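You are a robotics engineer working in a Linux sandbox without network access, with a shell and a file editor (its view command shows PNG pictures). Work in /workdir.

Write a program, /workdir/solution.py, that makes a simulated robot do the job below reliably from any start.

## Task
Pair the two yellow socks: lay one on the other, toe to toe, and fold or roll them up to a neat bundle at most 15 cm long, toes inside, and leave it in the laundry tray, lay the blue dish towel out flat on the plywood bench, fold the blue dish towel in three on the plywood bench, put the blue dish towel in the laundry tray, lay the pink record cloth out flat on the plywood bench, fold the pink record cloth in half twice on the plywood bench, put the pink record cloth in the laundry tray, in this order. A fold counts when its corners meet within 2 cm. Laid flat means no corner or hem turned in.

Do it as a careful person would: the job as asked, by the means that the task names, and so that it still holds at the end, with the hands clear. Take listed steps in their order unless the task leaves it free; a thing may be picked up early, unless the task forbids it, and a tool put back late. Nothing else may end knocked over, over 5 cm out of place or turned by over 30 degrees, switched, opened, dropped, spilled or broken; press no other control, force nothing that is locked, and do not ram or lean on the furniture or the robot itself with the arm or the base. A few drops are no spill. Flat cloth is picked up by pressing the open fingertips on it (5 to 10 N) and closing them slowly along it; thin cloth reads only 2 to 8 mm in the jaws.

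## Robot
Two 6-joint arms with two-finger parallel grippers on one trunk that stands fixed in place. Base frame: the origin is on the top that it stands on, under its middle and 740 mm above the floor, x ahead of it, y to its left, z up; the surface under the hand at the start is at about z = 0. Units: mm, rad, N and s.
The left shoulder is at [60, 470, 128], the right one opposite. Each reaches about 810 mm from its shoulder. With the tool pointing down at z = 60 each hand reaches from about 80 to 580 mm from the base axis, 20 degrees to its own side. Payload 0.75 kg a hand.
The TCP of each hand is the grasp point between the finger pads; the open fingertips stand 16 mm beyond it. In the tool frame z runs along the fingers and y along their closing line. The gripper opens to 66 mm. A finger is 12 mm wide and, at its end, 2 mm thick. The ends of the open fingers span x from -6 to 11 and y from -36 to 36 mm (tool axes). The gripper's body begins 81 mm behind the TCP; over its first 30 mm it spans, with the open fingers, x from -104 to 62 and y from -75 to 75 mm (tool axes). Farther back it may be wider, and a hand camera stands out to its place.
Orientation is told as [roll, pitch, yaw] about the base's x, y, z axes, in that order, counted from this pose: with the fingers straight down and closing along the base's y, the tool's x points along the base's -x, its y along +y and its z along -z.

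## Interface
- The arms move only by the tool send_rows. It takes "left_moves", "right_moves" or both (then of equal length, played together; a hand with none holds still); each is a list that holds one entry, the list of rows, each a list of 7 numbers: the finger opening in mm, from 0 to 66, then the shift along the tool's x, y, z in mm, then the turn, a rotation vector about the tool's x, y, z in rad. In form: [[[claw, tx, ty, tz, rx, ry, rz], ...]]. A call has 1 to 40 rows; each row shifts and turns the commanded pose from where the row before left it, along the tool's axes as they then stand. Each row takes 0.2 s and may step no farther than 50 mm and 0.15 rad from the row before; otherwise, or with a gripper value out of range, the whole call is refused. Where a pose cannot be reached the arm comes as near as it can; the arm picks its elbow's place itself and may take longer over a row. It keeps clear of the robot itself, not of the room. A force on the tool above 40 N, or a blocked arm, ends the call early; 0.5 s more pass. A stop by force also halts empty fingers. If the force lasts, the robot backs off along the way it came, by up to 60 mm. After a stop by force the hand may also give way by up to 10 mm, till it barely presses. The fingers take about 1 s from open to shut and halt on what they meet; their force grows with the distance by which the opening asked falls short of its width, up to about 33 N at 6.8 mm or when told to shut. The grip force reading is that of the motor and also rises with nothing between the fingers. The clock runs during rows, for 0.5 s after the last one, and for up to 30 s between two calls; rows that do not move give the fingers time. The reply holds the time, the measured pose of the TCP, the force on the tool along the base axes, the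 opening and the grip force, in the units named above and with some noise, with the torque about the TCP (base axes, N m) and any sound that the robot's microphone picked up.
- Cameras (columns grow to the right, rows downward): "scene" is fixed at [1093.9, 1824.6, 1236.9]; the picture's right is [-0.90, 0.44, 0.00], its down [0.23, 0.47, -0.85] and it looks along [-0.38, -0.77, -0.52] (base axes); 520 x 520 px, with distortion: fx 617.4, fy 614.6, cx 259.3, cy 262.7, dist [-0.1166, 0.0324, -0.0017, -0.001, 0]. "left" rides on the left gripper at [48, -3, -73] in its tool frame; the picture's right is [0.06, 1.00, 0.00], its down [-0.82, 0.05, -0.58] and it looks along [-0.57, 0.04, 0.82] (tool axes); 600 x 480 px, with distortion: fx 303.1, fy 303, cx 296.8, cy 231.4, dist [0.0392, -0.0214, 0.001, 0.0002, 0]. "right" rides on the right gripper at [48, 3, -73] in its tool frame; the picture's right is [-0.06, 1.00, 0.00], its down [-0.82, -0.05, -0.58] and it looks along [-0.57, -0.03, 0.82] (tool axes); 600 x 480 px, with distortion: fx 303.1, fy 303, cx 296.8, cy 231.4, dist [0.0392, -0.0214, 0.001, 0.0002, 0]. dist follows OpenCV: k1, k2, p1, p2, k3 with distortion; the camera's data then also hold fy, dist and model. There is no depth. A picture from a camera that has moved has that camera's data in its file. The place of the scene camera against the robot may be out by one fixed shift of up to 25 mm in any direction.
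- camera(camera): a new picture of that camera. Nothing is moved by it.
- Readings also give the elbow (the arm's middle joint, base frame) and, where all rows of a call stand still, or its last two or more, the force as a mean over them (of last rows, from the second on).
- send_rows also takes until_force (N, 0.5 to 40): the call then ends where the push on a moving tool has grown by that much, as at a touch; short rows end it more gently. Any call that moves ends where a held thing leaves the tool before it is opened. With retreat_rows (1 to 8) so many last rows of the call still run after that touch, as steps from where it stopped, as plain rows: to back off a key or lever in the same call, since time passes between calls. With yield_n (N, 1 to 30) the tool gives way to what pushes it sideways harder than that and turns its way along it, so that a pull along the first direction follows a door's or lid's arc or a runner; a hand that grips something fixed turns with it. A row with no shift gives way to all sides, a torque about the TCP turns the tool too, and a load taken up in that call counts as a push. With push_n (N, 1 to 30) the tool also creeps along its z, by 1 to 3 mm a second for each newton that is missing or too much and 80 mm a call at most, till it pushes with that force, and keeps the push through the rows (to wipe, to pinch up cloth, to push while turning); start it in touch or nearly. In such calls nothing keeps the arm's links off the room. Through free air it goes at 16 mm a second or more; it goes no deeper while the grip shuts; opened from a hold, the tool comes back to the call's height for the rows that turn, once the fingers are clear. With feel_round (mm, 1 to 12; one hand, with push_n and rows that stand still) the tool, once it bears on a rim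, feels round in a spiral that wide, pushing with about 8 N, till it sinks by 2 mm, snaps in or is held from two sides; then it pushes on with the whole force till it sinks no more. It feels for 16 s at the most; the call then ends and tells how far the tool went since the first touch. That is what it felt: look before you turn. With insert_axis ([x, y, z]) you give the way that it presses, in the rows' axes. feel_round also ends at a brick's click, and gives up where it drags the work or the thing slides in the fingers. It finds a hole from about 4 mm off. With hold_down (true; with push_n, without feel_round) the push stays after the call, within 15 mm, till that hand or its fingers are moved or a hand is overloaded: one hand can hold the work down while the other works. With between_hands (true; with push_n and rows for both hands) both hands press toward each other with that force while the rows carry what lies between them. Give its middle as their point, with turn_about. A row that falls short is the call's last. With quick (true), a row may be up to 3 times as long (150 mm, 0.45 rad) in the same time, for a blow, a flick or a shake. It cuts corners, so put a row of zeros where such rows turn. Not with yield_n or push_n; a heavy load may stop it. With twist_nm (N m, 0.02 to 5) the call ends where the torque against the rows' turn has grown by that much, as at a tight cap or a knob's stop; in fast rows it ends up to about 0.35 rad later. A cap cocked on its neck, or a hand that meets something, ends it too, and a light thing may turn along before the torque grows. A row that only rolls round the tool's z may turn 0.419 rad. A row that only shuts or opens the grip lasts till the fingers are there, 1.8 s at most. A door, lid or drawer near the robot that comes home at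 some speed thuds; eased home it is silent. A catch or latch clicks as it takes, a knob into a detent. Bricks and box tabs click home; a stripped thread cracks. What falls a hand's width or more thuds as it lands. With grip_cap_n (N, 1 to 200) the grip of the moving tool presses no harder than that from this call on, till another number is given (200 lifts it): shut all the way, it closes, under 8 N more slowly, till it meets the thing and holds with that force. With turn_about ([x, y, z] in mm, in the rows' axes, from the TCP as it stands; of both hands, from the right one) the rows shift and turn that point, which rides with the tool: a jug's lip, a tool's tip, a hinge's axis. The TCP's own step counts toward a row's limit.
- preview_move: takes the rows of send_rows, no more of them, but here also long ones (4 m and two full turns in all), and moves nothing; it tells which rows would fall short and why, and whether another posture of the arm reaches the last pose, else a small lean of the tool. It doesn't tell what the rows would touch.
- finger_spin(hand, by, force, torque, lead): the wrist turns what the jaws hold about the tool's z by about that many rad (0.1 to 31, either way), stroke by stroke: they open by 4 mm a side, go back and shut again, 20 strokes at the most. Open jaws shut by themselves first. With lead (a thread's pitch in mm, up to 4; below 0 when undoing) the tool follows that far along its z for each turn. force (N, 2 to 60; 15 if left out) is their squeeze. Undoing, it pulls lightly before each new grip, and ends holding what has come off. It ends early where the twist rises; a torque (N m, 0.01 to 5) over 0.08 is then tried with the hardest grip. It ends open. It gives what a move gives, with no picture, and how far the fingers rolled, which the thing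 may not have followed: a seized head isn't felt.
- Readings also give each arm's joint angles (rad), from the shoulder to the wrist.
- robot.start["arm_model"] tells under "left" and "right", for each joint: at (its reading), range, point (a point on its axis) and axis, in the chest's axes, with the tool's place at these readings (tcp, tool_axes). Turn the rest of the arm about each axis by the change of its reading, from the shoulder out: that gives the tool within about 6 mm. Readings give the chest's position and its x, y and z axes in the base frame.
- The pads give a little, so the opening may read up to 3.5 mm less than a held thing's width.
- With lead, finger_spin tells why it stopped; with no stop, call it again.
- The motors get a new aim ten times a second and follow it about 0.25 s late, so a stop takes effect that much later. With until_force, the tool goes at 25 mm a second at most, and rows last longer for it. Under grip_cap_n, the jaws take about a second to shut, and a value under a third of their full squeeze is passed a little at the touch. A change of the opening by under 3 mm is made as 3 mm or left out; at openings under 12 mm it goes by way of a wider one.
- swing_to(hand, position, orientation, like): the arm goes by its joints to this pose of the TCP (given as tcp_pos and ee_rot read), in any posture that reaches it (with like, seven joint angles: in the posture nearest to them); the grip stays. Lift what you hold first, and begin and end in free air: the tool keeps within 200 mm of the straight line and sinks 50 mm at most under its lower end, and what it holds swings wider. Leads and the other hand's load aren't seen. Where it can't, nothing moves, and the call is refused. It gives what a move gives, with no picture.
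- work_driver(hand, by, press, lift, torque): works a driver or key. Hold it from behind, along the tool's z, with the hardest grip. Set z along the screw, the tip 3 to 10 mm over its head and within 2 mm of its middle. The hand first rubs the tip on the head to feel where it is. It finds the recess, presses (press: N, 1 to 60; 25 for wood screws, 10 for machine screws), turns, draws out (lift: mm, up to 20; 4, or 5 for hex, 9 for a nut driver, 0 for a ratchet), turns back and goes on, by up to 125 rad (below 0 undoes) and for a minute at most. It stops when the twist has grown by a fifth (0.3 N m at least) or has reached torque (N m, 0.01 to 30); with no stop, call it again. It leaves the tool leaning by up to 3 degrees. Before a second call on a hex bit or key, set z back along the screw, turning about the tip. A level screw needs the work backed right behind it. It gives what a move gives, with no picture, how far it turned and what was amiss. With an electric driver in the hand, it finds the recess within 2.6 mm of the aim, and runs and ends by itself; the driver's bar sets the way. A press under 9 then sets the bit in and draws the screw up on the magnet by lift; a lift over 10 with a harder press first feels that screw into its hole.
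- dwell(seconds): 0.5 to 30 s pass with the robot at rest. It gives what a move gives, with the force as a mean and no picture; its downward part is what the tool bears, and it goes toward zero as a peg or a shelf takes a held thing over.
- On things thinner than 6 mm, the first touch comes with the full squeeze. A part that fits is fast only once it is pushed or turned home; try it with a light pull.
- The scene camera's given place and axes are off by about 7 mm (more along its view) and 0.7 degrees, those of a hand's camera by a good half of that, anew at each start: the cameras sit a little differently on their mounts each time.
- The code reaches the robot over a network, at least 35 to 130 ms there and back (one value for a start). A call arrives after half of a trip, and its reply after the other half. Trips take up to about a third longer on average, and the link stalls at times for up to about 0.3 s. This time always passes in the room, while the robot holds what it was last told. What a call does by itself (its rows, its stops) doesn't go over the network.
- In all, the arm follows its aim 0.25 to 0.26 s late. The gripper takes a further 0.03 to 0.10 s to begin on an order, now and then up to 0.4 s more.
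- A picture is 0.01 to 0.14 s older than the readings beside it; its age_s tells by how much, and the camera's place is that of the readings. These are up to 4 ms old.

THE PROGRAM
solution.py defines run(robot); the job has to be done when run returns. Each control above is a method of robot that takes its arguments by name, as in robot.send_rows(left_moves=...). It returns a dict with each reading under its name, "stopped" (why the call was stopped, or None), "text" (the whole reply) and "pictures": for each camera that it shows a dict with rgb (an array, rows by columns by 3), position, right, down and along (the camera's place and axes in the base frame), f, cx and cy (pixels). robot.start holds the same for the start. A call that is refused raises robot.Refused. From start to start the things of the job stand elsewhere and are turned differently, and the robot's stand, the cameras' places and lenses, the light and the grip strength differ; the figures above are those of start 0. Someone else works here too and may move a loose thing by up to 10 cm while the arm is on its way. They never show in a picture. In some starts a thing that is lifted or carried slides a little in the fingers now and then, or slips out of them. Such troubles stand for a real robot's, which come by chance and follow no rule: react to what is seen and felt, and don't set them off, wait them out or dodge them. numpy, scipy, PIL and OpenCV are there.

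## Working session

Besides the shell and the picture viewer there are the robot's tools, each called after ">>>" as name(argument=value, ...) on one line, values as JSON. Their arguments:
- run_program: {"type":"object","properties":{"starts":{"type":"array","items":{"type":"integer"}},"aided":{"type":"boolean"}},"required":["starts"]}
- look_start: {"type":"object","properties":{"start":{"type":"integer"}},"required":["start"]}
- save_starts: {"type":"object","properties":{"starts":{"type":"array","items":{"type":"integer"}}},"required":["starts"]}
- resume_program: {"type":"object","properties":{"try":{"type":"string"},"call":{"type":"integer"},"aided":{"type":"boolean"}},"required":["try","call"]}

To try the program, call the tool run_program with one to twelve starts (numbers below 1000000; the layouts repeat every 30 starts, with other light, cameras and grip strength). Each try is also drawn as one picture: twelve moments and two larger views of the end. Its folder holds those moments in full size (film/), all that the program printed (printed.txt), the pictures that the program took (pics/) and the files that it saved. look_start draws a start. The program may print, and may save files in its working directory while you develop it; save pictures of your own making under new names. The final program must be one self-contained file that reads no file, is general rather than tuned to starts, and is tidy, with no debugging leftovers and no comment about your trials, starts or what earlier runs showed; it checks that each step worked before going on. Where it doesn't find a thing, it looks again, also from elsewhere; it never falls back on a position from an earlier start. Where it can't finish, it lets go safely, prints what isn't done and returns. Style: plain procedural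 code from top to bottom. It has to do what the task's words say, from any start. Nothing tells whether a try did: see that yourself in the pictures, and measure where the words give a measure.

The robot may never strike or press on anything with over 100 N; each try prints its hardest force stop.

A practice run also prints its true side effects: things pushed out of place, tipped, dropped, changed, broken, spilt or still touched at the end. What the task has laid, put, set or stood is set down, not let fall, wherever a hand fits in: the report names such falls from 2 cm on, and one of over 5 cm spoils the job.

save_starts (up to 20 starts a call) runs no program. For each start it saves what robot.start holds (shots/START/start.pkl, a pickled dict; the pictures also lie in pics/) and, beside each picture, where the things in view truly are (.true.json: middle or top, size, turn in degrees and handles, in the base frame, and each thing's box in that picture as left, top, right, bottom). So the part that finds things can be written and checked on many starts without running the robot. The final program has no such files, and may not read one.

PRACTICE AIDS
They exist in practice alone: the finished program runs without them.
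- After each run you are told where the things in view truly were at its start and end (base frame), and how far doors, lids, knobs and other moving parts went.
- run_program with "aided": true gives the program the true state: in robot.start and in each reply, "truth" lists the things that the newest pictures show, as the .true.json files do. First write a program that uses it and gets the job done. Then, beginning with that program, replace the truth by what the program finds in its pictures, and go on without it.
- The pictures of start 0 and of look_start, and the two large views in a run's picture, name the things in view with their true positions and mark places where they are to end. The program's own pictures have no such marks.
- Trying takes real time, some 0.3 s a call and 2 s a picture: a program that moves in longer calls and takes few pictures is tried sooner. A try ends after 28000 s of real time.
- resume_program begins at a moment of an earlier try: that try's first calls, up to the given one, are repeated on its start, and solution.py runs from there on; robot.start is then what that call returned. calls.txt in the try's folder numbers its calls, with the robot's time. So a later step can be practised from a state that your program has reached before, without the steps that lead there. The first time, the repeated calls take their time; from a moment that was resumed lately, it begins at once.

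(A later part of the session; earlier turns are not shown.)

```bash
cd /workdir/dev; cat c_hand.py
```

```text
# ---------------------------------------------------------------- going places and looking

SURVEY = [(0.15, -0.15, 1.45, 0, 1.85, 0.15), (0.2, -0.5, 2.0, 0, 1.2, -0.3), (0.7, 0.1, 1.5, 0, 1.55, 0.6),
          (0.5, 0.1, 0.9, 0, 2.1, -0.8), (0.85, 0.15, 0.65, 0, 2.05, 0), (0.6, 0.35, 0.9, 0, 1.9, 0.9),
          (0.6, 0.12, 0.92, 0.7, 1.87, 0.98)]
FAST, REACH = 480, 715


def other(hand):
    return HANDS[1 - HANDS.index(hand)]


def posture(hand, q):
    """The pose for joint angles of the right arm, mirrored for the left."""
    return pose_of(hand, *forward(hand, q * mirror(hand)))


def rest(hand):
    return pose((270, SIDE[hand] * 440), 260, -SIDE[hand] * 0.3)


def travel(goals, opening=OPEN):
    """Takes empty hands up and over to their poses, another hand out of the way; returns whether they got there."""
    goals = dict(goals)
    for hand in HANDS:
        if hand not in goals and norm(S['aim'][hand][:2] - goals[other(hand)][:2]) < 420:
            goals[hand] = rest(hand)
    for attempt in range(4):
        up = {h: raised(S['aim'][h], 110) for h in goals if S['aim'][h][2] < 100 and norm((S['aim'][h] - goals[h])[:2]) > 60}
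        legs = [{**up, 'speed': 350}] if up else []
        if attempt > 1:
            legs.append({h: rest(h) for h in HANDS})
        if move(*legs, {**goals, 'grip': dict.fromkeys(goals, opening), 'speed': FAST}, {'rows': 1}):
            return True
    log('RES travel failed', goals)  #DEV
    return False


def look(goals):
    travel(goals)
    pics = [snap(h) for h in goals]
    keep('look', pics)  #DEV
    return pics


def survey():
    """Pictures of the whole bench, from poses that differ enough to calibrate on."""
    pics = []
    for q in SURVEY:
        travel({h: posture(h, q) for h in HANDS})
        pics += [snap(h) for h in HANDS]
    return pics


def overview(y=0.0):
    """Pictures of a strip of the bench, 40 cm wide and from front to back."""
    return look({h: pose((370, y + SIDE[h] * 215), 340, -SIDE[h] * np.pi / 2, (0.08, -SIDE[h] * 0.17)) for h in HANDS})


def look_at(xy):
    """A picture of a place from above, by the nearer hand."""
    hand = min(HANDS, key=lambda h: distance(h, xy))
    out = bearing(hand, xy)
    xy = S['shoulder'][hand][:2] + np.clip(distance(hand, xy), 260, 800) * heading(out)
    for lean in np.arange(0, 1.3, 0.05):
        goal = pose(xy - (35 + 320 * np.sin(lean)) * heading(out), 320 * np.cos(lean), out, lean * heading(out))
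        goal[0] = max(goal[0], 170)
        if motor_angles(hand, goal) is not None:
            break
    return look({hand: goal})


def find(colour, pics, height=2.0, most=1):
    """The largest patches of a colour; takes more pictures till they are found and seen all round."""
    for attempt in range(6):
        found = patches(pics, colour, height)[:most]
        if not found or found[0]['area'] < 6000:
            pics = survey()
            continue
        hidden = [(s['line'][~s['seen']], s['centre']) for s in found if (~s['seen']).sum() > 8]
        if not hidden or attempt > 3:
            keep('find', pics)  #DEV
            return found
        points, centre = hidden[0]
        first = points[np.random.default_rng(attempt).integers(len(points))]
        place = points[np.linalg.norm(points - first, axis=1) < 120].mean(0)
        pics = pics + look_at(place + 40 * unit(place - centre))
    raise GiveUp('nothing %s is to be seen' % colour)


def tray_pictures():
    """Pictures of both halves of the tray."""
    centre = in_tray(-50, 0)
    if centre[1] < 250:
        return overview(centre[1])
    return [look({'left': pose(centre + vec(0, 55 * way), 360, way * np.pi / 2, (0.12, 0))})[0] for way in (1, -1)]


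def find_tray(pics):
    for attempt in range(3):
        tray = fit_tray(pics, S.get('tray'))
        if tray:
            S['tray'] = tray
            return
        pics = survey()
    raise GiveUp('the laundry tray is not to be seen')


def move_tray(centre, out):
    """Takes the tray by its left wall and slides it, by way of the far left, till it is seen at a place with its axis along `out`."""
    def wall(centre, out):
        return pose(centre + 14 * out + (TRAY_SIZE[1] / 2 - 2) * across(out), TRAY_RIM - 17 + S['floor']['left'], angle_of(out))
    for attempt in range(5):
        if norm(S['tray']['centre'] - centre) < 25 and S['tray']['out'] @ out > 0.98:
            return
        grip = wall(S['tray']['centre'], S['tray']['out'])
        if travel({'left': raised(grip, 70)}, 40) and move({'left': grip, 'speed': 80}, {'rows': 1}):
            grip[2] += grip[2] - where('left')[2]
            move({'left': grip, 'grip': {'left': 0}, 'rows': 5}, {'rows': 2})
            log('RES wall', state('left'), where('left') - grip)  #DEV
            if holds('left'):
                path = np.maximum(S['tray']['centre'], centre), centre
                move(*[{'left': raised(wall(xy, out), grip[2]), 'speed': 130} for xy in path], {'rows': 2})
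                S['tray'] = dict(S['tray'], centre=S['tray']['centre'] + (where('left') - grip)[:2])
        let_go(['left'], 30)
        find_tray(tray_pictures())
    raise GiveUp('the laundry tray does not go where it should')


def fetch_tray(centre):
    """Slides the tray to a place, and notes where it belongs."""
    find_tray(tray_pictures())
    if 'home' not in S or norm(S['tray']['centre'] - S['home']['centre']) > 35:
        S['home'] = S['tray']
    move_tray(centre, vec(1, 0))


def put_tray_back():
    move_tray(S['home']['centre'], S['home']['out'])


# ---------------------------------------------------------------- where and how to stand on a cloth

# A grip is the place where one fingertip stands on the cloth, and the way from the cloth's edge to that place.
DEPTH, INSET, PIN, RIM_GAP = 35.0, 16.0, 26.0, 24.0


def stance(hand, xy, yaw, lean=(0, 0), facing=0.0):
    """A pose on the bench, in reach, with the closing line level and as nearly square to `yaw` as can be.

    Of the two ways round it takes the one nearer to `facing`, and of `lean` the part that keeps the line level.
    """
    out = bearing(hand, xy)
    xy = S['shoulder'][hand][:2] + np.clip(distance(hand, xy), 150, REACH) * heading(out)
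    spare = (18 + 18 * max(np.sin(out - yaw), 0)) * heading(out)
    for share in np.linspace(1, 0, 11):
        ahead = out + share * wrap(2 * (yaw - out)) / 2
        way, behind = heading(ahead), out + wrap(ahead + np.pi - out)
        turn = behind if np.cos(ahead - facing) < 0 and abs(behind - out) < 2.6 else ahead
        found = within_reach(hand, pose(xy + spare, 0, turn, way * (way @ lean)), way, 1 - 0.25 * share - way @ lean)
        if found is not None:
            break
    else:
        found = pose(xy + spare, 0, out)
    return raised(shifted(found, -spare), TRAY_FLOOR * (beyond_rim(xy, S['tray']) < 0))


def lean_for(gap):
    """How far two hands lean toward each other, so that their bodies stay clear at this distance."""
    return float(np.clip(0.18 + (215 - gap) / 190, 0.18, 0.7))


def stances(grips, turns=None):
    """The poses for grips, such that the hands can go on to turn by so much."""
    poses = {}
    for hand, (at, inward) in grips.items():
        span = grips.get(other(hand), grips[hand])[0] - at
        facing = (bearing(hand, at) - SIDE[hand] - turns[hand]) / 2 if turns else S['aim'][hand][3]
        poses[hand] = stance(hand, at, angle_of(inward) + np.pi / 2, lean_for(norm(span)) * unit(span), facing)
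    return poses


def wrist_gap(grips, turn):
    """How far the two wrists stay apart while they look at these grips."""
    left, right = (backed(p, 300) for p in stances(grips, dict.fromkeys(HANDS, turn)).values())
    return norm((left - right)[:2])


def clears_rim(grip, opening=OPEN):
    gaps = beyond_rim(grip[0] - np.outer([0, opening], grip[1]), S['tray'])
    return gaps.min() > RIM_GAP or gaps.max() < -RIM_GAP


def off_rim(grip, opening=OPEN):
    """The grip, moved deeper into the cloth where a finger would meet the tray's rim; None if that is no help."""
    deeper = [(grip[0] + more * grip[1], grip[1]) for more in range(0, 50, 4)]
    return next((g for g in deeper if clears_rim(g, opening)), None)


def effort(hand, grip):
    """How awkward a grip is for a hand: nought in easy reach, infinite out of reach."""
    at, inward = grip
    if distance(hand, at) > REACH or not clears_rim(grip, 56):
        return np.inf
    p = stance(hand, at, angle_of(inward) + np.pi / 2)
    cramped = max(0, 220 - distance(hand, at)) / 30 + max(0, 150 - at[0]) / 15
    return norm(p[4:]) + 5 * abs(heading(p[3]) @ inward) + cramped


def handier(grip):
    return min(HANDS, key=lambda h: (effort(h, grip) + distance(h, grip[0]) / 1000, distance(h, grip[0])))


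def moved_to(hand, xy, z, turn=0.0):
    """A hand's present pose, moved to a place and turned as far as its wrist allows."""
    out = bearing(hand, xy)
    return pose(xy, z, out + np.clip(S['aim'][hand][3] + turn - out, -2.7, 2.7))


# ---------------------------------------------------------------- pinching and stroking

# A try at a pinch: how much the closing line is tilted, how much farther in it is set, and how hard it is pressed.
TRIES = [(0.0, 0, 7), (0.025, 6, 10), (-0.025, 10, 10)]

# How far (rad) each newton of pressing tilts a hand, and which way from its arm's own direction.
GIVE, GIVE_ASIDE = 0.0019, 0.41


def holds(hand):
    return S['grip'][hand] == 0 and S['last'][hand + '_opening'] > 0.4


def press(targets, above, force=7):
    """Sets the fingertips down on their places with a light force; returns False if they met something higher."""
    move({**{h: raised(p, above + S['floor'][h]) for h, p in targets.items()}, 'speed': 300})
    aims = {h: shifted(p, (p - where(h))[:2] - 3 * heading(bearing(h, p))) for h, p in targets.items()}
    aims = {h: tilted(p, -GIVE * force * heading(bearing(h, p) + SIDE[h] * GIVE_ASIDE)) for h, p in aims.items()}
    depth = {h: S['floor'][h] + targets[h][2] - 2.5 - force / 2 for h in targets}
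    for attempt in range(6):
        move({**{h: raised(aims[h], depth[h]) for h in targets}, 'speed': 100}, {'rows': 1})
        light = [h for h in targets if S['last'][h + '_contact_force'][2] < force]
        if not light:
            break
        for h in light:
            depth[h] -= 4
    heights = {h: where(h)[2] - p[2] for h, p in targets.items()}
    if max(heights.values()) > 27:
        log('RES high', heights)  #DEV
        return False
    S['floor'].update({h: float(np.clip(z, -10, 8)) for h, z in heights.items()})
    return True


def jaw(pin, way, opening, pile):
    """The pose with one fingertip on a pile of this height at `pin`, and the other on the bench behind it."""
    opening = max(opening, 1.7 * pile, 11 * (pile > 0))
    tilt = np.arcsin(pile / (opening + 1e-9))
    return raised(tilted(shifted(pin, -opening / 2 * np.cos(tilt) * way), tilt * way), pin[2] + pile / 2)


def sweep_up(pins, ways, opening, top, pile, force):
    """Sets one finger of each hand on its pin and sweeps the cloth up against it with the other, along `ways`."""
    starts = {h: jaw(p, ways[h], opening, pile) for h, p in pins.items()}
    above = {h: raised(p, top + 60) for h, p in starts.items()}
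    if not (move({**above, 'grip': dict.fromkeys(pins, opening), 'speed': FAST}) and press(starts, top + 16, force)):
        return False
    info = {h: f"err={(where(h) - starts[h])[:2].round(0)} z={where(h)[2]:.0f} F={S['last'][h + '_contact_force'][2]}" for h in pins}  #DEV
    legs = [{**{h: S['aim'][h] - starts[h] + jaw(p, ways[h], width, pile) for h, p in pins.items()},
             'grip': dict.fromkeys(pins, width)} for width in np.linspace(opening, 0, 7 + int(pile / 3))[1:]]
    lifted = {h: raised(jaw(shifted(p, 15 * ways[h]), ways[h], 0, pile), p[2] + S['floor'][h] + pile + 30) for h, p in pins.items()}
    lift = {**lifted, 'speed': 70}, {'rows': 1}
    if not move(*legs, {'rows': 2}, *lift):
        move({'grip': dict.fromkeys(pins, 0)}, *lift)
    log('RES pinch', opening, force, pile, {h: info[h] + f" -> {state(h)} lean={pins[h][4:]} roll=0.000" for h in pins})  #DEV
    return True


def pinch(shape, targets, inward, opening, top, pile, tries):
    """Pinches a thing at the targets; a hand that comes up empty makes the next of the tries."""
    closing = {h: across(heading(p[3])) for h, p in targets.items()}
    sense = {h: np.sign(closing[h] @ inward[h]) for h in targets}
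    empty = list(targets)
    for tilt, inset, force in tries:
        trials = {}
        for hand in empty:
            p, along = targets[hand], heading(targets[hand][3])
            p = shifted(p, inset * along * np.sign(along @ (shape['centre'] - p[:2])))
            trials[hand] = tilted(p, tilt * sense[hand] * closing[hand])
        if not sweep_up(trials, {h: sense[h] * closing[h] for h in empty}, opening, top, pile, force):
            break
        empty = [h for h in targets if not holds(h)]
        if not empty:
            return True
    return False


def sight(shape, poses, grips):
    """By hand, how far a close look along the fingers shows a thing's outline from where it was; None if it has moved."""
    pics = look({h: backed(p, 150) for h, p in poses.items()})
    drifts = {pic['hand']: drift(shape, pic, grips[pic['hand']][0]) for pic in pics}
    S['doubted'] = not S['doubted'] and any(d is None for d in drifts.values())
    if S['doubted']: log('RES doubted')  #DEV
    return None if S['doubted'] else {h: vec(0, 0) if d is None else d for h, d in drifts.items()}


def take(shape, grips, turns, opening=52, top=0, pile=0.0, tries=TRIES):
    """Looks closely once more and pinches a thing; returns what the look showed if every hand has it, else None.

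    `top` is how high it may stand, `pile` how thick its layers are when pressed.
    """
    targets = stances(grips, turns)
    drifts = sight(shape, {h: raised(p, top) for h, p in targets.items()}, grips)
    if drifts:
        targets = {h: shifted(p, drifts[h]) for h, p in targets.items()}
        if pinch(shape, targets, {h: grips[h][1] for h in grips}, opening, top, pile, tries):
            return drifts
        put_down(grips)
    return None


def tilted(p, by):
    return p + np.r_[0, 0, 0, 0, by]


def stroke(grips, top=0):
    """Pins cloth with one finger and opens the other outward over it, which lays a curled hem or corner down."""
    grips = {h: off_rim(grip) for h, grip in grips.items() if off_rim(grip) and distance(h, grip[0]) < REACH}
    starts = {h: tilted(p, -0.03 * grips[h][1]) for h, p in stances(grips).items()}
    if grips and travel({h: raised(p, top + 60) for h, p in starts.items()}, 4) and press(starts, top + 22):
        ends = {h: raised(shifted(S['aim'][h], -31 * grips[h][1]), S['aim'][h][2] + 1) for h in grips}
        move({**ends, 'grip': dict.fromkeys(grips, OPEN), 'rows': 7}, {'rows': 1},
             {**{h: raised(p, top + 60) for h, p in ends.items()}, 'speed': 150})


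def slide(at, yaw, turn, path):
    """Presses the right hand's open fingertips on a folded cloth and draws it along a path; returns how far it turned on the first leg."""
    start, done = raised(stance('right', at, yaw, facing=yaw), 2), 0.0
    if travel({'right': raised(start, 80)}, 58) and press({'right': start}, 28, 5):
        aim = S['aim']['right']
        move(*[{'right': pose(xy + aim[:2] - at, aim[2], aim[3] + turn, aim[4:]), 'speed': 130} for xy in path], {'rows': 1}, push_n=6)
        done = S['aim']['right'][3] - aim[3]
    move({'right': raised(S['aim']['right'], 80), 'speed': 150})
    realign('right')
    return done


def pull_apart(grips, by):
    """Presses a cloth down at two grips and draws them so much farther apart."""
    def gap():
        return norm((where('left') - where('right'))[:2])
    starts = stances(grips)
    if travel({h: raised(p, 70) for h, p in starts.items()}, 12) and press(starts, 22):
        goal = gap() + by
        for attempt in range(3):
            if goal - gap() > 2:
                move({**{h: shifted(S['aim'][h], (gap() - goal) / 2 * grips[h][1]) for h in HANDS}, 'speed': 25}, {'rows': 1})
        log('RES pulled', round(by), round(gap() - goal))  #DEV
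    move({**{h: raised(S['aim'][h], 70) for h in HANDS}, 'speed': 150})


# ---------------------------------------------------------------- carrying and letting go

def carry(*legs):
    """Moves with cloth in the hands; returns False as soon as a hand has lost it or cannot go on."""
    hands = [h for h in HANDS if any(h in leg for leg in legs)]
    for attempt in range(4):
        if not all(holds(h) for h in hands):
            break
        if move(*legs):
            return all(holds(h) for h in hands)
        gaps = [sum(norm(leg[h][:3] - S['aim'][h][:3]) for h in hands if h in leg) or np.inf for leg in legs]
        legs = legs[int(np.argmin(gaps)):]
    log('RES lost', {h: state(h) for h in hands})  #DEV
    return False


def let_go(hands, opening, brush=None):
    """Opens the fingers and draws them off upward, aslant as far as they are tilted along their closing line.

    With a way to `brush` they first pass low over what they held, so that a hem cannot fall back on the cloth.
    """
    low, above = {}, {}
    for hand in hands:
        p, closing = S['aim'][hand], across(heading(S['aim'][hand][3]))
        aslant = closing * (closing @ p[4:])
        if brush is not None:
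            low[hand] = p = tilted(raised(shifted(p, 48 * brush), p[2] + 13), -aslant)
        above[hand] = raised(shifted(p, -55 * aslant * (brush is None)), p[2] + 60)
    for attempt in range(3):
        if move({'grip': dict.fromkeys(hands, opening)}, *[{**low, 'speed': 100}] * bool(low), {**above, 'speed': 200}):
            break


def put_down(hands):
    """Lowers whatever the hands still hold where they are, and lets go."""
    low = {h: raised(S['aim'][h], min(S['aim'][h][2], 45)) for h in hands if holds(h)}
    if low:
        move({**low, 'speed': 150})
    let_go(hands, 50)


def set_down(legs, places, opening, brush=None):
    """Carries cloth along the legs and the last bit down to its places, making up for the sag of the arms, and lets go."""
    if carry(*legs):
        sag = {h: np.r_[(where(h) - S['aim'][h])[:3], 0, 0, 0] for h in places}
        if carry({**{h: raised(p, p[2] + S['floor'][h]) - sag[h] for h, p in places.items()}, 'speed': 100}):
            log('RES down', {h: (where(h) - p)[:3].round(0) for h, p in places.items()})  #DEV
            if D.get('peek'): peek('down', places); note('laid down', 'pink')  #DEV
            let_go(places, opening, brush)
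            return True
    put_down(places)
    return False


def hoist(goals):
    """The legs that take held cloth to the poses, rising first; two hands keep their distance while they turn."""
    legs = []
    for share, rise in ((0.1, 0.45), (0.35, 0.85), (0.68, 1), (1, 1)):
        leg = {h: S['aim'][h] + vec(share, share, rise, share, share, share) * (p - S['aim'][h]) for h, p in goals.items()}
        if len(leg) == 2:
            before, span, after = ((poses['left'] - poses['right'])[:2] for poses in (S['aim'], leg, goals))
            short = (1 - share) * norm(before) + share * norm(after) - norm(span)
            leg = {h: shifted(p, SIDE[h] * short / 2 * unit(span)) for h, p in leg.items()}
        legs.append({**leg, 'speed': 330})
    return legs


def hand_gap():
    return norm((S['aim']['left'] - S['aim']['right'])[:2])


def stretch(most):
    """Draws the hands apart till the cloth between them is taut; returns the distance at which it just is."""
    def apart(by):
        return {h: shifted(S['aim'][h], vec(0, SIDE[h] * by / 2)) for h in HANDS}
    gap = hand_gap()
    # The first bit takes up the friction of the joints, which would pass for the pull of the cloth.
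    move({**apart(14), 'speed': 40})
    f0 = [S['last'][h + '_contact_force'][1] for h in HANDS]  #DEV
    move(apart(max(most - gap, 20)), until_force=5)
    log('RES stretch', round(gap), round(hand_gap()), f0, [S['last'][h + '_contact_force'][1] for h in HANDS], [state(h) for h in HANDS], str(S['last']['stopped'])[:30])  #DEV
    return max(gap, hand_gap() - 20)


def spread(places, run, hang, opening=26, brush=None, glide=0.0):
    """Lets held cloth hang, then lays it out by sinking along `run` to the places, and lets go.

    With a `glide` it first sinks only a little over that distance, so that the hem is swept back as it lands.
    """
    def stage(left, z):
        return {h: raised(shifted(p, -left * unit(run)), p[2] + z) for h, p in places.items()}
    far = norm(run)
    landing = [stage(far + glide - 8, hang + 8), stage(0.85 * far, 0.75 * hang)] if glide else [stage(0.76 * far, 0.93 * hang)]
    legs = [{'rows': 2}, *landing, stage(0.43 * far, (0.5 if glide else 0.6) * hang), stage(35, min(48, 0.35 * hang)), stage(10, 18)]
    return set_down(hoist(stage(far + glide, hang + 35)) + legs, places, opening, brush)


def leaning_back(hand, p, way):
    """A pose with the fingers pointing back against `way` as far as can be, so that a hem let go falls forward."""
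    trials = (tilted(p, -lean * way) for lean in np.arange(0.6, 0, -0.05))
    return next((t for t in trials if motor_angles(hand, raised(t, 40)) is not None and motor_angles(hand, t) is not None), p)


def flip(places, opening):
    """Folds the held edge over to the places, along a path on which the cloth hangs without pulling."""
    starts = S['aim']
    half = np.mean([norm((places[h] - starts[h])[:2]) for h in places]) / 2
    legs = [{**{h: raised(starts[h] + share * (p - starts[h]), p[2] + 18 + rise * half) for h, p in places.items()}, 'speed': 170}
            for share, rise in ((0.12, 0.25), (0.36, 0.64), (0.5, 0.7), (0.66, 0.58), (0.95, 0.05))]
    return set_down(legs, places, opening)


# ---------------------------------------------------------------- taking hold of a heap or a pile

def tip_grip(shape, tip):
    body = GRID[shape['mask']]
    inward = unit(body[np.linalg.norm(body - tip, axis=1) < 55].mean(0) - tip)
    return tip + (DEPTH + 3) * inward, inward


def middle_grips(shape):
    """Grips round about the middle of a patch."""
    room = ndimage.distance_transform_edt(shape['mask'])
    middle = GRID[np.unravel_index((room - np.linalg.norm(GRID - shape['centre'], axis=-1) / 20).argmax(), room.shape)]
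    return [(middle + 25 * heading(a), heading(a)) for a in np.arange(8) * np.pi / 4]


def best_tip(shape, hands, shun=()):
    """The hand and the grip for the tip that juts out most, and lies far from the places to shun."""
    far = np.linalg.norm(shape['line'] - shape['centre'], axis=1)
    corners, options = corners_of(shape), [(-8, grip) for grip in middle_grips(shape)]
    for i in np.nonzero(far == ndimage.maximum_filter1d(far, 31, mode='wrap'))[0]:
        grip = tip_grip(shape, shape['line'][i])
        flaw = min([c['flaw'] for c in corners if norm(c['at'] - shape['line'][i]) < 15] + [8])
        options.append((far[i] / 30 - flaw / 4 + min([norm(grip[0] - p) for p in shun], default=0) / 60, off_rim(grip) or grip))
    others = ndimage.binary_dilation(shape['all'] & ~shape['mask'], iterations=7)
    options = [(effort(hand, grip) + 4 * rank - gain + 5 * others[cell_of(grip[0] - 58 * grip[1])], hand, grip)
               for gain, grip in options for rank, hand in enumerate(hands)]
    cost, hand, grip = min(options, key=lambda option: option[0])
    if cost == np.inf:
        raise GiveUp('the %s thing lies out of reach' % shape['colour'])
    return hand, grip


def trail(shape, hand, grip, goal, run, hang):
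    """Lifts a thing by one grip and draws it out over the bench, the held tip first."""
    way = unit(run)
    turn = wrap(angle_of(-way) - angle_of(grip[1]))
    log('RES trail', hand, grip, goal)  #DEV
    if not (take(shape, {hand: grip}, {hand: turn}, 58, top=30) and spread({hand: moved_to(hand, goal, 8, turn)}, run, hang, 30)):
        return False
    behind = goal - 15 * way, -way
    stroke({hand if effort(hand, behind) < 1 else handier(behind): behind}, 10)
    return True


def end_grip(shape, way, depth):
    """A grip in the middle of the end from which `way` leads into a folded thing, and the length behind it."""
    inward, body = axis_of(shape, way), GRID[shape['mask']]
    along = body @ inward
    middle = body[along < along.min() + 2 * depth].mean(0)
    along = along[np.abs(cross(body - middle, inward)) < 12]
    return (middle + (along.min() + depth - middle @ inward) * inward, inward), np.ptp(along) - depth


def lies_in_tray(shape):
    return beyond_rim(shape['line'], S['tray']).max() < 6
```

```bash
cd /workdir; cat dev/z_dev.py; cat dev/x18.py; cat dev/build.py; for s in 1110 1128 1130; do echo == $s; grep -n -A14 'scooped' runs/046_start$s/printed.txt | cut -c1-330 | head -22; done
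```

```text
import time, pickle
np.set_printoptions(precision=2, suppress=True, linewidth=200)
D = dict(n=0, t=time.time(), f=open('log.txt', 'w'), pics=[], truth={})
def log(*a):
    print(*a, file=D['f'], flush=True)
KNOWN=('time_s','left_','right_','chest','left joints','right joints')
def trace_move(hands, sent, n):
    r = S['last']; D['n'] += 1
    log(f"[{D['n']}] rows={n} t={r['time_s']} real={time.time()-D['t']:.0f} {r['stopped'] or ''}", *[l for l in r['text'].split('\n') if not l.startswith(KNOWN)],
        *[f"| {h[0]} {where(h)[:3].round(0)} {where(h)[3:]} lag{(read_pose(h)[0]-sent[h][0]).round(0)} Fz={r[h+'_contact_force'][2]} op={r[h+'_opening']}/{r[h+'_gripper_force']}" for h in hands])
    keep_truth(r)
    if r['time_s'] > D.get('cap', 1e9): raise SystemError('time cap')
def keep_truth(r):
    for t in r.get('truth') or []:
        D['truth'].setdefault(t['name'], [])
    seen = {}
    for t in r.get('truth') or []: seen.setdefault(t['name'], []).append(t)
    D['truth'].update(seen)
def trace_snap(hand, r):
    D['n'] += 1; keep_truth(r); log(f"[{D['n']}] cam {hand}")
def truth(name, k=0):
    return [v for n, v in D['truth'].items() if name in n][0][k]
def tlog(name):
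    for n, v in D['truth'].items():
        if name in n:
            for t in v: log('    TRUE', n, 'c', t['centre'], 'own', t['own_corners'], 'open', t['lies_open'], 'top', t['top_z'])
def keep(tag, pics):
    D['pics'].append(1)
    with open(f"v{len(D['pics']):03d}_{tag}.pkl", 'wb') as f:
        pickle.dump(dict(pics=[dict({k: v for k, v in p.items() if isinstance(k, str)}, rgb=cv2.imencode('.png', p['rgb'])[1]) for p in pics], truth=dict(D['truth']), n=D['n'], n0=D.get('n0', 0),
                     S={k: v for k, v in S.items() if k not in ('robot', 'last', 'free')}), f)
def main(robot):
    keep_truth(robot.start); D['cap'] = 480
    s, pics = setup(robot); log('RES', s)
    clear_socks()
    heap = xy(truth('blue')['centre']); park(RECORD_CLOTH, look_at(xy(truth('pink')['centre'])))
    fold_away(TOWEL, lambda shape, gap: fold_towel(shape, 32), look_at(heap)); log('RES done b', S['last']['time_s'])
    fold_away(RECORD_CLOTH, fold_record_cloth, look_at(PARKING)); log('RES done p', S['last']['time_s'])
import sys,pickle,numpy as np,glob,os,json,base64,re,cv2
parts=[a for a in sys.argv[1:] if '=' not in a]
if len(parts)==1: parts='a_arm b_cam d_see c_hand e_cloth f_sock z_dev x_common'.split()+parts
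opt=dict(a.split('=',1) for a in sys.argv[1:] if '=' in a)
src=''.join(open(f'/workdir/dev/{p}.py').read() for p in parts)
src+='\nREF='+open('/workdir/dev/ref.json').read()+'\n'
if 'state' in opt:
    st={}
    for key in opt['state'].split(','):
        run,v=key.split(':'); f=sorted(glob.glob(f'/workdir/runs/{run}/v*.pkl'))[int(v)-1 if int(v)>0 else int(v)]
        d=pickle.load(open(f,'rb')); n=d['n']+d.get('n0',0)
        t=[float(l.split()[1]) for l in open(f'/workdir/runs/{run}/calls.txt') if l.split()[0]==str(n)]
        st[key]=(base64.b64encode(pickle.dumps((d['S'],d['truth'],n,[]))),np.r_[d['S']['sent']['left'][0],d['S']['sent']['right'][0]].round().tolist(),t[0]); print(key,'resume at call',n,t)
    src+='STATE='+repr(st)+'\n'
if 'tune' in opt: src+='TUNE.update('+opt['tune']+')\n'
open('/workdir/solution.py','w').write(src)
== 1110
== 1128
== 1130
```

```bash
cd /workdir/dev; cat f_sock.py
```

```text
# ---------------------------------------------------------------- the socks

SOCK_DEPTH, PAIR_DEPTH, BUNDLE_DEPTH, SOCK_HEIGHT = 40.0, 46.0, 50.0, 5.0
NEAR_LANE, FAR_LANE = 175.0, 390.0


def find_socks(pics):
    """The socks, told apart even where they just touch; one patch only where they overlap."""
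    found = find('yellow', pics, SOCK_HEIGHT, 2)
    if sum(s['area'] for s in found) < 30000 and len(found) == 1:
        found = find('yellow', survey(), SOCK_HEIGHT, 2)
    whole = found[0]
    room = ndimage.distance_transform_edt(whole['mask']) * CELL
    for waist in range(6, 34, 3) if len(found) == 1 and whole['area'] > 33000 else ():
        labels, count = ndimage.label(room > waist)
        cores = 1 + np.argsort(-np.bincount(labels.ravel())[1:])[:2]
        if count > 1 and (labels == cores[1]).sum() > 30:
            first, second = (ndimage.distance_transform_edt(labels != k) for k in cores)
            return [{**whole, **shape_of(whole['mask'] & part, whole['known'])} for part in (first <= second, first > second)]
    return found


def ends_of(shape):
    """By hand, the end of a long thing on its side and the way from there into the thing; None for a heap."""
    line, body = shape['line'], GRID[shape['mask']]
    tips = [shape['centre']]
    for turn in range(3):
        tips.append(line[np.linalg.norm(line - tips[-1], axis=1).argmax()])
    if norm(tips[-1] - tips[-2]) < 260:
        return None
    ends = []
    for tip in sorted(tips[-2:], key=lambda p: -p[1]):
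        near = body[np.linalg.norm(body - tip, axis=1) < 140]
        inward = unit(near.mean(0) - tip)
        for turn in range(3):
            along = near @ inward - (near @ inward).min()
            first, second = (near[np.abs(along - depth) < 18].mean(0) for depth in (36, 80))
            inward = unit(second - first)
        ends.append((first - (first @ inward - (near @ inward).min()) * inward, inward))
    return dict(zip(HANDS, ends))


def deep_in(end, depth):
    return end[0] + depth * end[1], end[1]


def bend_of(shape):
    """The middle of a flat sock at its heel, and the way in which the heel juts out."""
    ends = ends_of(shape)
    normal = across(unit(ends['left'][0] - ends['right'][0]))
    off = (shape['line'] - ends['left'][0]) @ normal
    heel = np.abs(off).argmax()
    bulge = normal * np.sign(off[heel])
    return shape['line'][off * np.sign(off[heel]) > abs(off[heel]) - 6].mean(0) - 40 * bulge, bulge


def lies_across(sock):
    """Whether a sock lies stretched out from left to right."""
    ends = ends_of(sock)
    return bool(ends) and ends['left'][0][1] - ends['right'][0][1] > 265 and 18000 < sock['area'] < 34000


def is_flat(sock, slack=0.0):
    """Whether a sock lies stretched out from left to right, with no twist in it."""
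    if not lies_across(sock) or sock['area'] < 23500 - 500 * slack:
        return False
    room = ndimage.distance_transform_edt(sock['mask']) * CELL
    labels = ndimage.label(room > 25 - slack)[0]
    cores = [set(labels[np.linalg.norm(GRID - deep_in(end, 55)[0], axis=-1) < 25]) - {0} for end in ends_of(sock).values()]
    return bool(cores[0] & cores[1])


def ribbing(pic, end):
    """How clearly a picture shows lengthwise ribs, about 8 mm apart, near the end of a sock."""
    steps = np.arange(-32, 32) * 0.8
    along, over = np.meshgrid(*[np.fft.fftfreq(64, 0.8)] * 2, indexing='ij')
    ribs = (np.abs(np.hypot(along, over) - 0.125) < 0.03) & (np.abs(along) < 0.7 * np.abs(over))
    peaks = []
    for depth in (18, 32):
        flat = end[0] + (depth + steps[:, None, None]) * end[1] + steps[None, :, None] * across(end[1])
        u, v = project(pic, np.dstack([flat, np.full((64, 64), SOCK_HEIGHT)]))
        rgb = cv2.remap(pic['rgb'].astype(np.float32), u, v, cv2.INTER_LINEAR) + 2
        grey = np.log(rgb[..., :2].sum(-1))
        inside = ndimage.binary_erosion(likeness(cv2.GaussianBlur(rgb, (0, 0), 2), pic['hand'], 'yellow') > 0, iterations=3)
        fine = np.clip(grey - cv2.GaussianBlur(grey, (0, 0), 3), -0.05, 0.05) * inside
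        peaks.append(np.abs(np.fft.fft2(fine * np.outer(np.hanning(64), np.hanning(64))))[ribs].max())
    return max(peaks)


def toe_hand(sock):
    """The hand on whose side the toe lies: the other end shows the ribs of the cuff."""
    ends = ends_of(sock)
    views = stances({h: deep_in(end, 25) for h, end in ends.items()}, dict.fromkeys(HANDS, 0.0))
    ribs = {pic['hand']: ribbing(pic, ends[pic['hand']]) for pic in look({h: backed(p, 150) for h, p in views.items()})}
    t = min(D['truth']['yellow sock'], key=lambda t: norm(xy(t['centre']) - sock['centre']))  #DEV
    log('RES ribs', {h: round(float(v), 1) for h, v in ribs.items()}, 'true toe', min(HANDS, key=lambda h: norm(ends[h][0] - xy(t['own_corners'][0]))))  #DEV
    return min(ribs, key=ribs.get)


def cuff_of(sock):
    """The end of a sock that shows the ribs of the cuff, however it lies; None if none does."""
    if ends_of(sock):
        return ends_of(sock)[other(toe_hand(sock))]
    pic, line = look_at(sock['centre'])[0], sock['line']
    ends = np.array([(line[i], across(unit(line[(i + 8) % len(line)] - line[i - 8]))) for i in range(0, len(line), 5)])
    ribs = ndimage.uniform_filter1d([ribbing(pic, end) for end in ends], 5, mode='wrap')
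    at, inward = ndimage.uniform_filter1d(ends, 5, axis=0, mode='wrap')[ribs.argmax()]
    log('RES cuff', at, inward, ribs.max().round(1), np.median(ribs).round(1))  #DEV
    return (at, unit(inward)) if ribs.max() > 8.5 else None


def move_sock(sock, goals, bulge, z):
    """Lifts a sock by both ends and lays them on the goals, turning it over if its heel should jut the other way."""
    ends = ends_of(sock)
    over = np.pi * np.sign(bulge[0]) * (bend_of(sock)[1] @ bulge < 0)
    turns = {h: wrap(angle_of(goals[h][1]) - angle_of(ends[h][1])) - SIDE[h] * over for h in HANDS}
    grips = {h: off_rim(deep_in(ends[h], SOCK_DEPTH), 58) for h in HANDS}
    if None in grips.values():
        trail_sock(sock, FAR_LANE, 'left')
        return False
    if not take(sock, grips, turns, 58, top=15):
        return False
    depths = {h: norm(grips[h][0] - ends[h][0]) for h in HANDS}
    places = {h: moved_to(h, deep_in(goals[h], depths[h])[0], z, turns[h]) for h in HANDS}

    def stage(off, height):
        return {h: raised(shifted(p, off * bulge), z + height) for h, p in places.items()}
    legs = [{**stage(off, height), 'speed': 150} for off, height in ((85, 100), (50, 55), (8, 16))]
    if not set_down(hoist(stage(100, 140)) + [{'rows': 2}] + legs, places, 34):
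        return False
    stroke({h: deep_in(goals[h], depths[h] + 15) for h in HANDS}, z)
    return True


def trail_sock(sock, lane, side, shun=None):
    """Draws a sock out along a lane toward a hand's side: by its cuff, or by a tip away from the places to shun."""
    cuff = cuff_of(sock) if shun is None else None
    grip = cuff and off_rim(deep_in(cuff, SOCK_DEPTH))
    if not grip or min(effort(h, grip) for h in HANDS) == np.inf:
        grip = best_tip(sock, HANDS, shun or ())[1]
    hand = 'left' if effort('left', grip) < 2 else handier(grip)
    goal = vec(lane, SIDE[side] * (min(215, tray_edge() - 40) if hand == side else 145))
    trail(sock, hand, grip, goal, vec(0, 385 * SIDE[side]), 315)
    return goal


def gap_between(a, b):
    """How far each cell of the second patch lies from the first."""
    return ndimage.distance_transform_edt(~a['mask'])[b['mask']] * CELL


def stack_socks(pics):
    """Lays one sock flat in the middle of the bench and the other on it, toe to toe; returns the pair and its toe side."""
    toe, last, slack = None, vec(0, 0), 0.0
    for attempt in attempts(24):
        socks = sorted(find_socks(pics), key=lambda s: (is_flat(s, slack) and s['centre'][0] > NEAR_LANE + 60, s['centre'][0]))
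        base, second = socks[-1], socks[0]
        shun = [last] if attempt % 4 == 3 else None
        note(f"socks {[(int(s['area']), is_flat(s, slack), s['centre'].round(0).tolist()) for s in socks]} toe {toe}", 'sock')  #DEV
        if len(socks) == 1:
            lane = FAR_LANE if base['line'][:, 0].min() < NEAR_LANE + 30 else NEAR_LANE
            toe, last = None, trail_sock(base, lane, 'left', [last])
        elif not is_flat(base, slack):
            toe, last, slack = None, trail_sock(base, FAR_LANE, 'left', shun), slack + 2
        else:
            toe = toe or toe_hand(base)
            ends, (bend, bulge) = ends_of(base), bend_of(base)
            middle = (ends['left'][0] + ends['right'][0]) / 2
            turn = wrap(np.pi / 2 - angle_of(ends['left'][0] - ends['right'][0]))
            goal = vec(FAR_LANE - 40 * np.sign(bulge[0]), min(40 * SIDE[toe], tray_edge() - 225))
            if norm(goal - middle) + 100 * abs(turn) > (60 if gap_between(base, second).min() > 30 else 25):
                goals = {h: (goal + turned(at - middle, turn), turned(inward, turn)) for h, (at, inward) in ends.items()}
                toe = toe if move_sock(base, goals, turned(bulge, turn), 8) else None
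            elif not lies_across(second) or toe_hand(second) != toe:
                last = trail_sock(second, NEAR_LANE, other(toe), shun)
            elif move_sock(second, ends, bulge, 12):
                pair = find('yellow', overview(), 8.0)[0]
                note(f"paired {pair['area']} {base['area']} {(gap_between(base, pair) > 22).sum() * 4}", 'sock')  #DEV
                if lies_on(pair, base):
                    return pair, toe
                toe = None
        pics = overview(60)
    raise GiveUp('the socks do not lie on each other')


def lies_on(pair, base):
    """Whether two socks together cover little more than the lower one did."""
    return ends_of(pair) is not None and (gap_between(base, pair) > 22).sum() * CELL ** 2 < 600


def fold_socks(pair, toe):
    """Folds the feet onto the legs and the cuffs over the feet; returns the bundle, or what came of it."""
    for attempt in range(4):
        ends = ends_of(pair)
        if not ends:
            break
        grip, cuff = deep_in(ends[toe], PAIR_DEPTH), ends[other(toe)][0]
        leg = unit(cuff - bend_of(pair)[0])
        turn = wrap(angle_of(leg) - angle_of(grip[1]))
        if take(pair, {toe: grip}, {toe: turn}, 64, 15, 4.0):
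            flip({toe: moved_to(toe, cuff - (PAIR_DEPTH + 40) * leg, 20, turn)}, 40)
        pair = find('yellow', overview(), 14.0)[0]
        note(f"foot folded {size_of(pair)}", 'sock')  #DEV
    for attempt in range(4):
        width, length = size_of(pair)
        if not (width < 125 and 175 < length < 255):
            break
        grip, behind = end_grip(pair, -leg, PAIR_DEPTH)
        hand = other(toe)
        if take(pair, {hand: grip}, {hand: 0.0}, 64, 25, 4.0):
            goal = grip[0] + (behind - PAIR_DEPTH + 18) * grip[1]
            if flip({hand: moved_to(hand, goal, 28)}, 40):
                stroke({hand: (goal - 18 * grip[1], -grip[1])}, 30)
        pair = find('yellow', overview(), 22.0)[0]
        note(f"bundle {size_of(pair)}", 'sock')  #DEV
    return pair


def is_bundle(shape):
    width, length = size_of(shape)
    return width < 122 and length < 140 and np.linalg.norm(shape['line'][:, None] - shape['line'], axis=-1).max() < 152


def put_in_tray(bundle):
    """Takes the bundle by its left end and lays it in the far left corner of the tray; returns it anew."""
    find_tray(tray_pictures())
    way = S['tray']['side']
    for attempt in range(4):
        grip, behind = end_grip(bundle, vec(0, -1), BUNDLE_DEPTH)
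        turn = wrap(angle_of(-way) - angle_of(grip[1]))
        if take(bundle, {'left': grip}, {'left': turn}, OPEN, 45, 15.0):
            goal = in_tray(92, 92) + (behind - BUNDLE_DEPTH) / 2 * way
            spread({'left': leaning_back('left', moved_to('left', goal, TRAY_FLOOR + 19.5, turn), way)}, 110 * way, behind + 20, 60)
            pics = tray_pictures()
            find_tray(pics)
            return find('yellow', pics, bundle['height'] + TRAY_FLOOR)[0]
        bundle = find('yellow', look_at(bundle['centre']), bundle['height'])[0]
    return bundle


def pair_socks(pics):
    """Makes a bundle of the socks and puts it in the tray; begins anew where a step comes out badly."""
    for attempt in attempts(6):
        pair, toe = stack_socks(pics)
        bundle = fold_socks(pair, toe)
        if is_bundle(bundle):
            bundle = put_in_tray(bundle)
            note(f"in tray {size_of(bundle)} {beyond_rim(bundle['line'], S['tray']).max():.0f}", 'sock')  #DEV
            if is_bundle(bundle) and lies_in_tray(bundle):
                return
        pics = survey()
    raise GiveUp('the socks do not stay in a bundle')
```

```bash
cd /workdir; ls runs/046_start1110 | grep -v pkl; cat dev/x_common.py; for s in 1110 1130; do echo == $s; grep -n -B3 -A9 'scooped' runs/046_start$s/log.txt | cut -c1-360 | head -16; done; tail -2 runs/046_start1110/log.txt | cut -c1-200; grep -h real= runs/046_start11*/log.txt | awk '{print $3,$4}' | grep -E 't=47[0-9]' | awk 'NR%6==0'
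```

```text
calls.txt
film
film.png
log.txt
p001.png
p002.png
p003.png
pics
printed.txt
solution.py

import traceback
TUNE = dict(back=45, tries=2, more=1)
RNG = np.random.default_rng(int(time.time() * 1000) % 100000)
def probe(tag, grips, top):
    if top or not grips or not D['truth']: return
    snap(list(grips)[0]); allc = np.array([c for n, v in D['truth'].items() if 'cloth' in n or 'towel' in n for t in v for c in t['own_corners']])
    out = []
    for h, (at, inward) in grips.items():
        d = allc[:, :2] - at; near = np.argsort(np.linalg.norm(d + 50 * inward, axis=1))[:2]
        out.append(h[0] + ' ' + ' '.join(f"({-d[k] @ inward:.0f},{d[k] @ across(inward):.0f},{allc[k, 2]:.0f})" for k in near if norm(d[k] + 50 * inward) < 70))
    log('RES probe', tag, *out)
def run(robot):
    try: main(robot)
    except Exception: log(traceback.format_exc()); log('RES crashed', traceback.format_exc().split('\n')[-2]); print('crashed, see log')
    log('RES end wall', time.strftime('%H:%M:%S'))
def setup(robot):
    begin(robot); keep_truth(robot.start)
    pics = survey(); calibrate(pics); learn_bench(pics); keep('survey', pics); find_tray(pics)
    return int(np.argmin([norm(vec(*c) - xy(truth('laundry')['centre'])) for c in REF])), pics
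def corners(name): return np.array(truth(name)['own_corners'])
def xy(t): return vec(*t[:2])
def state(h): return f"{S['last'][h+'_opening']}/{S['last'][h+'_gripper_force']}"
def note(tag, name):
    log('RES', tag, 'view', len(D['pics']), 't', S['last']['time_s'], *[f"{np.array(t['own_corners']).astype(int).tolist()} open {t['lies_open']} top {t['top_z']} size {t.get('size')}" for n, v in D['truth'].items() if name in n for t in v])
def judge(tag, shape):
    box = box_of(shape, vec(1, 0)); c = box.reshape(4, 2)
    off = [(xy(p) - min(c, key=lambda q: norm(q - xy(p)))).round(0).astype(int).tolist() for p in corners(shape['colour'])]
    note(f"{tag} sides {np.array(sides_of(box)).round(0).tolist()} off {off}", shape['colour'])
def dump(h, p, goal, z=50):
    T = stance(h, p, bearing(h, p)); travel({h: raised(T, 110)}); sweep_up({h: T}, {h: vec(0, 0)}, 60, 40, 0, 7)
    carry({h: pose(p, 260, S['aim'][h][3]), 'speed': 400}, {h: pose(goal, 300, 0), 'speed': 400}, {h: pose(goal, z, 0), 'speed': 300}); let_go([h], 60)
def clear_socks():
    for t in list(D['truth']['yellow sock']):
        p = (xy(t['neck']) + xy(t['own_corners'][1])) / 2 if t['lies_open'] > 0.9 else xy(t['centre']); dump('left', p, in_tray(85, 90))
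def restore(robot):
    import base64
    key = min(STATE, key=lambda k: norm(STATE[k][1] - vec(*robot.start['left_tcp_pos'], *robot.start['right_tcp_pos'])) + abs(STATE[k][2] - robot.start['time_s']))
    old, D['truth'], D['n0'], pics = pickle.loads(base64.b64decode(STATE[key][0])); log('RES restored', key, 'wall', time.strftime('%H:%M:%S'))
    for p in pics: p['rgb'] = cv2.imdecode(p['rgb'], 1)
    S.clear(); S.update(old); S.update(robot=robot, last=robot.start)
    f = np.full((480, 600), 255, np.uint8)
    for o in FINGER_OUTLINES: cv2.fillPoly(f, [np.array(o)], 0)
    S['free'] = dict(left=f, right=f); return key, pics
def peek(tag, hands=HANDS):
    for h in hands:
        D['k'] = D.get('k', 0) + 1
        im = np.ascontiguousarray(snap(h)['rgb'][60:330, 130:460, ::-1])
        cv2.putText(im, f"{tag} {h[0]} {state(h)} z{where(h)[2]:.0f}", (3, 14), 0, 0.5, (0, 0, 255), 1); cv2.imwrite(f"p{D['k']:03d}.png", im)

def next_crease():
    global CREASE
    D['nc'] = D.get('nc', D.get('layout', 0)) + 1
    CREASE = (60.0, 44.0, 60.0)[D['nc'] % 3]; log('RES crease', CREASE)
== 1110
299-[226] cam right
300-RES gripped [ 1.87  3.39  2.4  -0.02 -0.02  0.02] 3.0/32.8
301-[227] cam right
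302:RES scooped view 49 t 297.7 [[461, -588, -2], [433, -311, 1], [566, -294, 11], [573, -566, 6]] open 0.35 top 23.0 size None
303-[228] rows=28 t=304.2 real=1304  stops so far: 1, the hardest at 47 N | r [ 329. -139.   36.] [ 0.04 -0.03  0.7 ] lag[ 2.  1. -1.] Fz=1.5 op=3.0/32.9
304-[229] rows=2 t=305.1 real=1310  stops so far: 1, the hardest at 47 N | r [ 324. -148.   21.] [ 0.04 -0.03  0.7 ] lag[0. 3. 2.] Fz=7.1 op=3.0/33.3
305-RES down {'right': array([-2.,  2.,  3.])}
306-[230] rows=3 t=306.7 real=1323  stops so far: 1, the hardest at 47 N | r [ 326. -189.   69.] [ 0.03 -0.04  0.69] lag[  1.   1. -10.] Fz=-2.2 op=23.9/0.1
307-[231] cam right
308-RES landed view 49 t 306.7 [[280, -200, 22], [266, 21, 5], [381, 91, 12], [393, -180, 15]] open 0.35 top 28.0 size None
309-[232] rows=7 t=308.8 real=1330  stops so far: 1, the hardest at 47 N | l [424. 134.  72.] [ 0.04  0.   -0.  ] lag[5. 2. 2.] Fz=1.8 op=40.1/0.0 | r [ 271. -441.  252.] [ 0.3  -0.03 -0.  ] lag[ 1. -1. -8.] Fz=-3.2 op=40.5/0.1
310-[233] rows=4 t=310.1 real=1331  stops so far: 1, the hardest at 47 N | l [425. 133.  27.] [ 0.04  0.01 -0.01] lag[6. 0. 3.] Fz=2.6 op=40.1/0.1
311-[234] rows=7 t=312.2 real=1342  stops so far: 1, the hardest at 47 N | l [424. 130.  25.] [ 0.04  0.01 -0.01] lag[ 5. -2.  3.] Fz=7.3 op=2.7/32.6
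== 1130
305-[235] cam right
306-RES gripped [-0.31  1.55  1.41 -0.03 -0.01  0.02] 3.2/32.8
307-[236] cam right
308:RES scooped view 55 t 311.1 [[452, -305, 12], [458, -578, -1], [592, -575, -3], [590, -303, 1]] open 0.35 top 14.0 size None
309-[237] rows=27 t=317.5 real=1370  | r [ 306. -132.   33.] [ 0.01 -0.01  0.7 ] lag[-2. -1. -2.] Fz=2.5 op=2.9/33.4
310-[238] rows=1 t=318.3 real=1376  | r [ 308. -140.   21.] [ 0.   -0.01  0.7 ] lag[-2. -1. -2.] Fz=2.7 op=3.2/33.1
311-RES down {'right': array([-0.,  1.,  3.])}
312-[239] rows=3 t=319.7 real=1387  | r [ 308. -179.   72.] [-0.01 -0.01  0.69] lag[ -2.  -1. -11.] Fz=-1.9 op=24.1/0.0
313-[240] cam right
314-RES landed view 55 t 319.7 [[241, 94, 18], [249, -179, 8], [386, -173, 7], [373, 101, 5]] open 0.35 top 18.0 size None
315-[241] rows=6 t=321.6 real=1395  | l [410. 130.  69.] [-0.01 -0.01 -0.  ] lag[-1. -3. -0.] Fz=2.3 op=40.3/0.1 | r [ 267. -442.  253.] [ 0.3  -0.02  0.  ] lag[-3. -2. -7.] Fz=-2.8 op=40.0/0.1
316-[242] rows=5 t=323.3 real=1398  | l [410. 131.  19.] [-0.   -0.01 -0.  ] lag[-0. -3. -0.] Fz=3.6 op=40.3/0.0
317-[243] rows=7 t=325.5 real=1410  | l [410. 131.  17.] [ 0.   -0.01 -0.  ] lag[-1. -3. -3.] Fz=1.0 op=2.5/33.1
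RES crashed SystemError: time cap
RES end wall 03:27:34
t=477.2 real=1883
t=470.7 real=1985
t=471.2 real=1841
t=472.4 real=1873
t=473.6 real=1835
t=477.6 real=1773
t=478.2 real=1791
t=478.6 real=1895
t=479.9 real=1901
t=479.8 real=1876
```

```bash
cd /workdir; for s in runs/046_start*; do awk '/\| l \[/{match($0,/\| l \[[^]]*\]/); l=substr($0,RSTART,RLENGTH)} /scooped/{print FILENAME, l}' $s/log.txt; done; for r in 044 045 046; do echo $r; for s in runs/${r}_start*; do echo -n "$(grep real= $s/log.txt | tail -1 | awk '{print $3,$4}') $(grep 'end wall' $s/log.txt | awk '{print $4}') $(stat -c %y $s/film.png | cut -c12-19) $(stat -c %y $s/solution.py | cut -c12-19); "; done; echo; done; du -sh runs/046_start1110 runs; df -h /workdir | tail -1; grep -n '#DEV' dev/b_cam.py dev/d_see.py
```

```text
runs/046_start1110/log.txt | l [375. 196. 331.]
runs/046_start1112/log.txt | l [373. 191. 334.]
runs/046_start1120/log.txt | l [378. 203. 332.]
runs/046_start1124/log.txt | l [372. 191. 335.]
runs/046_start1128/log.txt | l [371. 186. 333.]
runs/046_start1130/log.txt | l [373. 182. 332.]
runs/046_start1135/log.txt | l [368. 197. 332.]
runs/046_start1137/log.txt | l [374. 183. 334.]
044
t=540.4 real=2022 01:39:17 00:00:00 01:05:34; t=512.7 real=1902 01:38:00 00:00:00 01:06:17; t=540.1 real=1907 01:37:22 00:00:00 01:05:34; t=540.4 real=1741 01:34:34 00:00:00 01:05:32; t=540.6 real=1808 01:36:31 00:00:00 01:06:22; t=542.1 real=1912 01:37:28 00:00:00 01:05:36; t=541.8 real=1809 01:36:31 00:00:00 01:06:20; t=540.1 real=1702 01:34:44 00:00:00 01:06:20; t=540.4 real=1735 01:35:12 00:00:00 01:06:17; t=542.7 real=1887 01:37:03 00:00:00 01:05:36; t=542.6 real=1831 01:36:38 00:00:00 01:06:06; t=541.6 real=1783 01:35:18 00:00:00 01:05:34; 
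045
t=760.1 real=3010 02:44:27 00:00:00 01:54:16; t=760.2 real=2983 02:43:14 00:00:00 01:53:30; t=760.7 real=2841 02:41:42 00:00:00 01:54:20; t=762.1 real=2878 02:42:18 00:00:00 01:54:19; t=763.3 real=2912 02:42:53 00:00:00 01:54:21; t=761.0 real=2929 02:42:20 00:00:00 01:53:30; t=744.1 real=3044 02:44:17 00:00:00 01:53:31; t=760.9 real=3090 02:45:02 00:00:00 01:53:31; t=761.4 real=2653 02:38:44 00:00:00 01:54:30; t=564.1 real=2176 02:29:48 00:00:00 01:53:29; t=514.6 real=1995 02:26:47 00:00:00 01:53:30; t=516.1 real=2026 02:28:16 00:00:00 01:54:26; 
046
t=480.6 real=1890 03:27:34 00:00:00 02:56:02; t=481.6 real=1890 03:26:38 00:00:00 02:55:07; t=480.4 real=2007 03:28:38 00:00:00 02:55:10; t=482.1 real=1868 03:27:13 00:00:00 02:56:04; t=480.8 real=1889 03:27:29 00:00:00 02:55:59; t=480.9 real=1851 03:26:01 00:00:00 02:55:09; t=480.2 real=1779 03:25:45 00:00:00 02:56:03; t=480.8 real=1800 03:26:05 00:00:00 02:56:03; t=481.6 real=1907 03:26:58 00:00:00 02:55:10; t=481.9 real=1904 03:26:55 00:00:00 02:55:10; t=481.2 real=1879 03:26:28 00:00:00 02:55:08; t=480.4 real=1805 03:26:02 00:00:00 02:55:57; 
108M	runs/046_start1110
20G	runs
/dev/vda        252G   23G   60G  28% /
dev/b_cam.py:12:    trace_snap(hand, data)  #DEV
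dev/d_see.py:175:    log('    drift', pic['hand'], best, round(float(fit.max()), 2))  #DEV
dev/d_see.py:203:    D['cg'] = rgb, cloth, top, tips  #DEV
dev/d_see.py:242:    log('RES tray', best and (best['centre'], np.degrees(angle_of(best['out'])).round()), round(float(most), 2), truth('laundry')['centre'], truth('laundry')['yaw'])  #DEV
```

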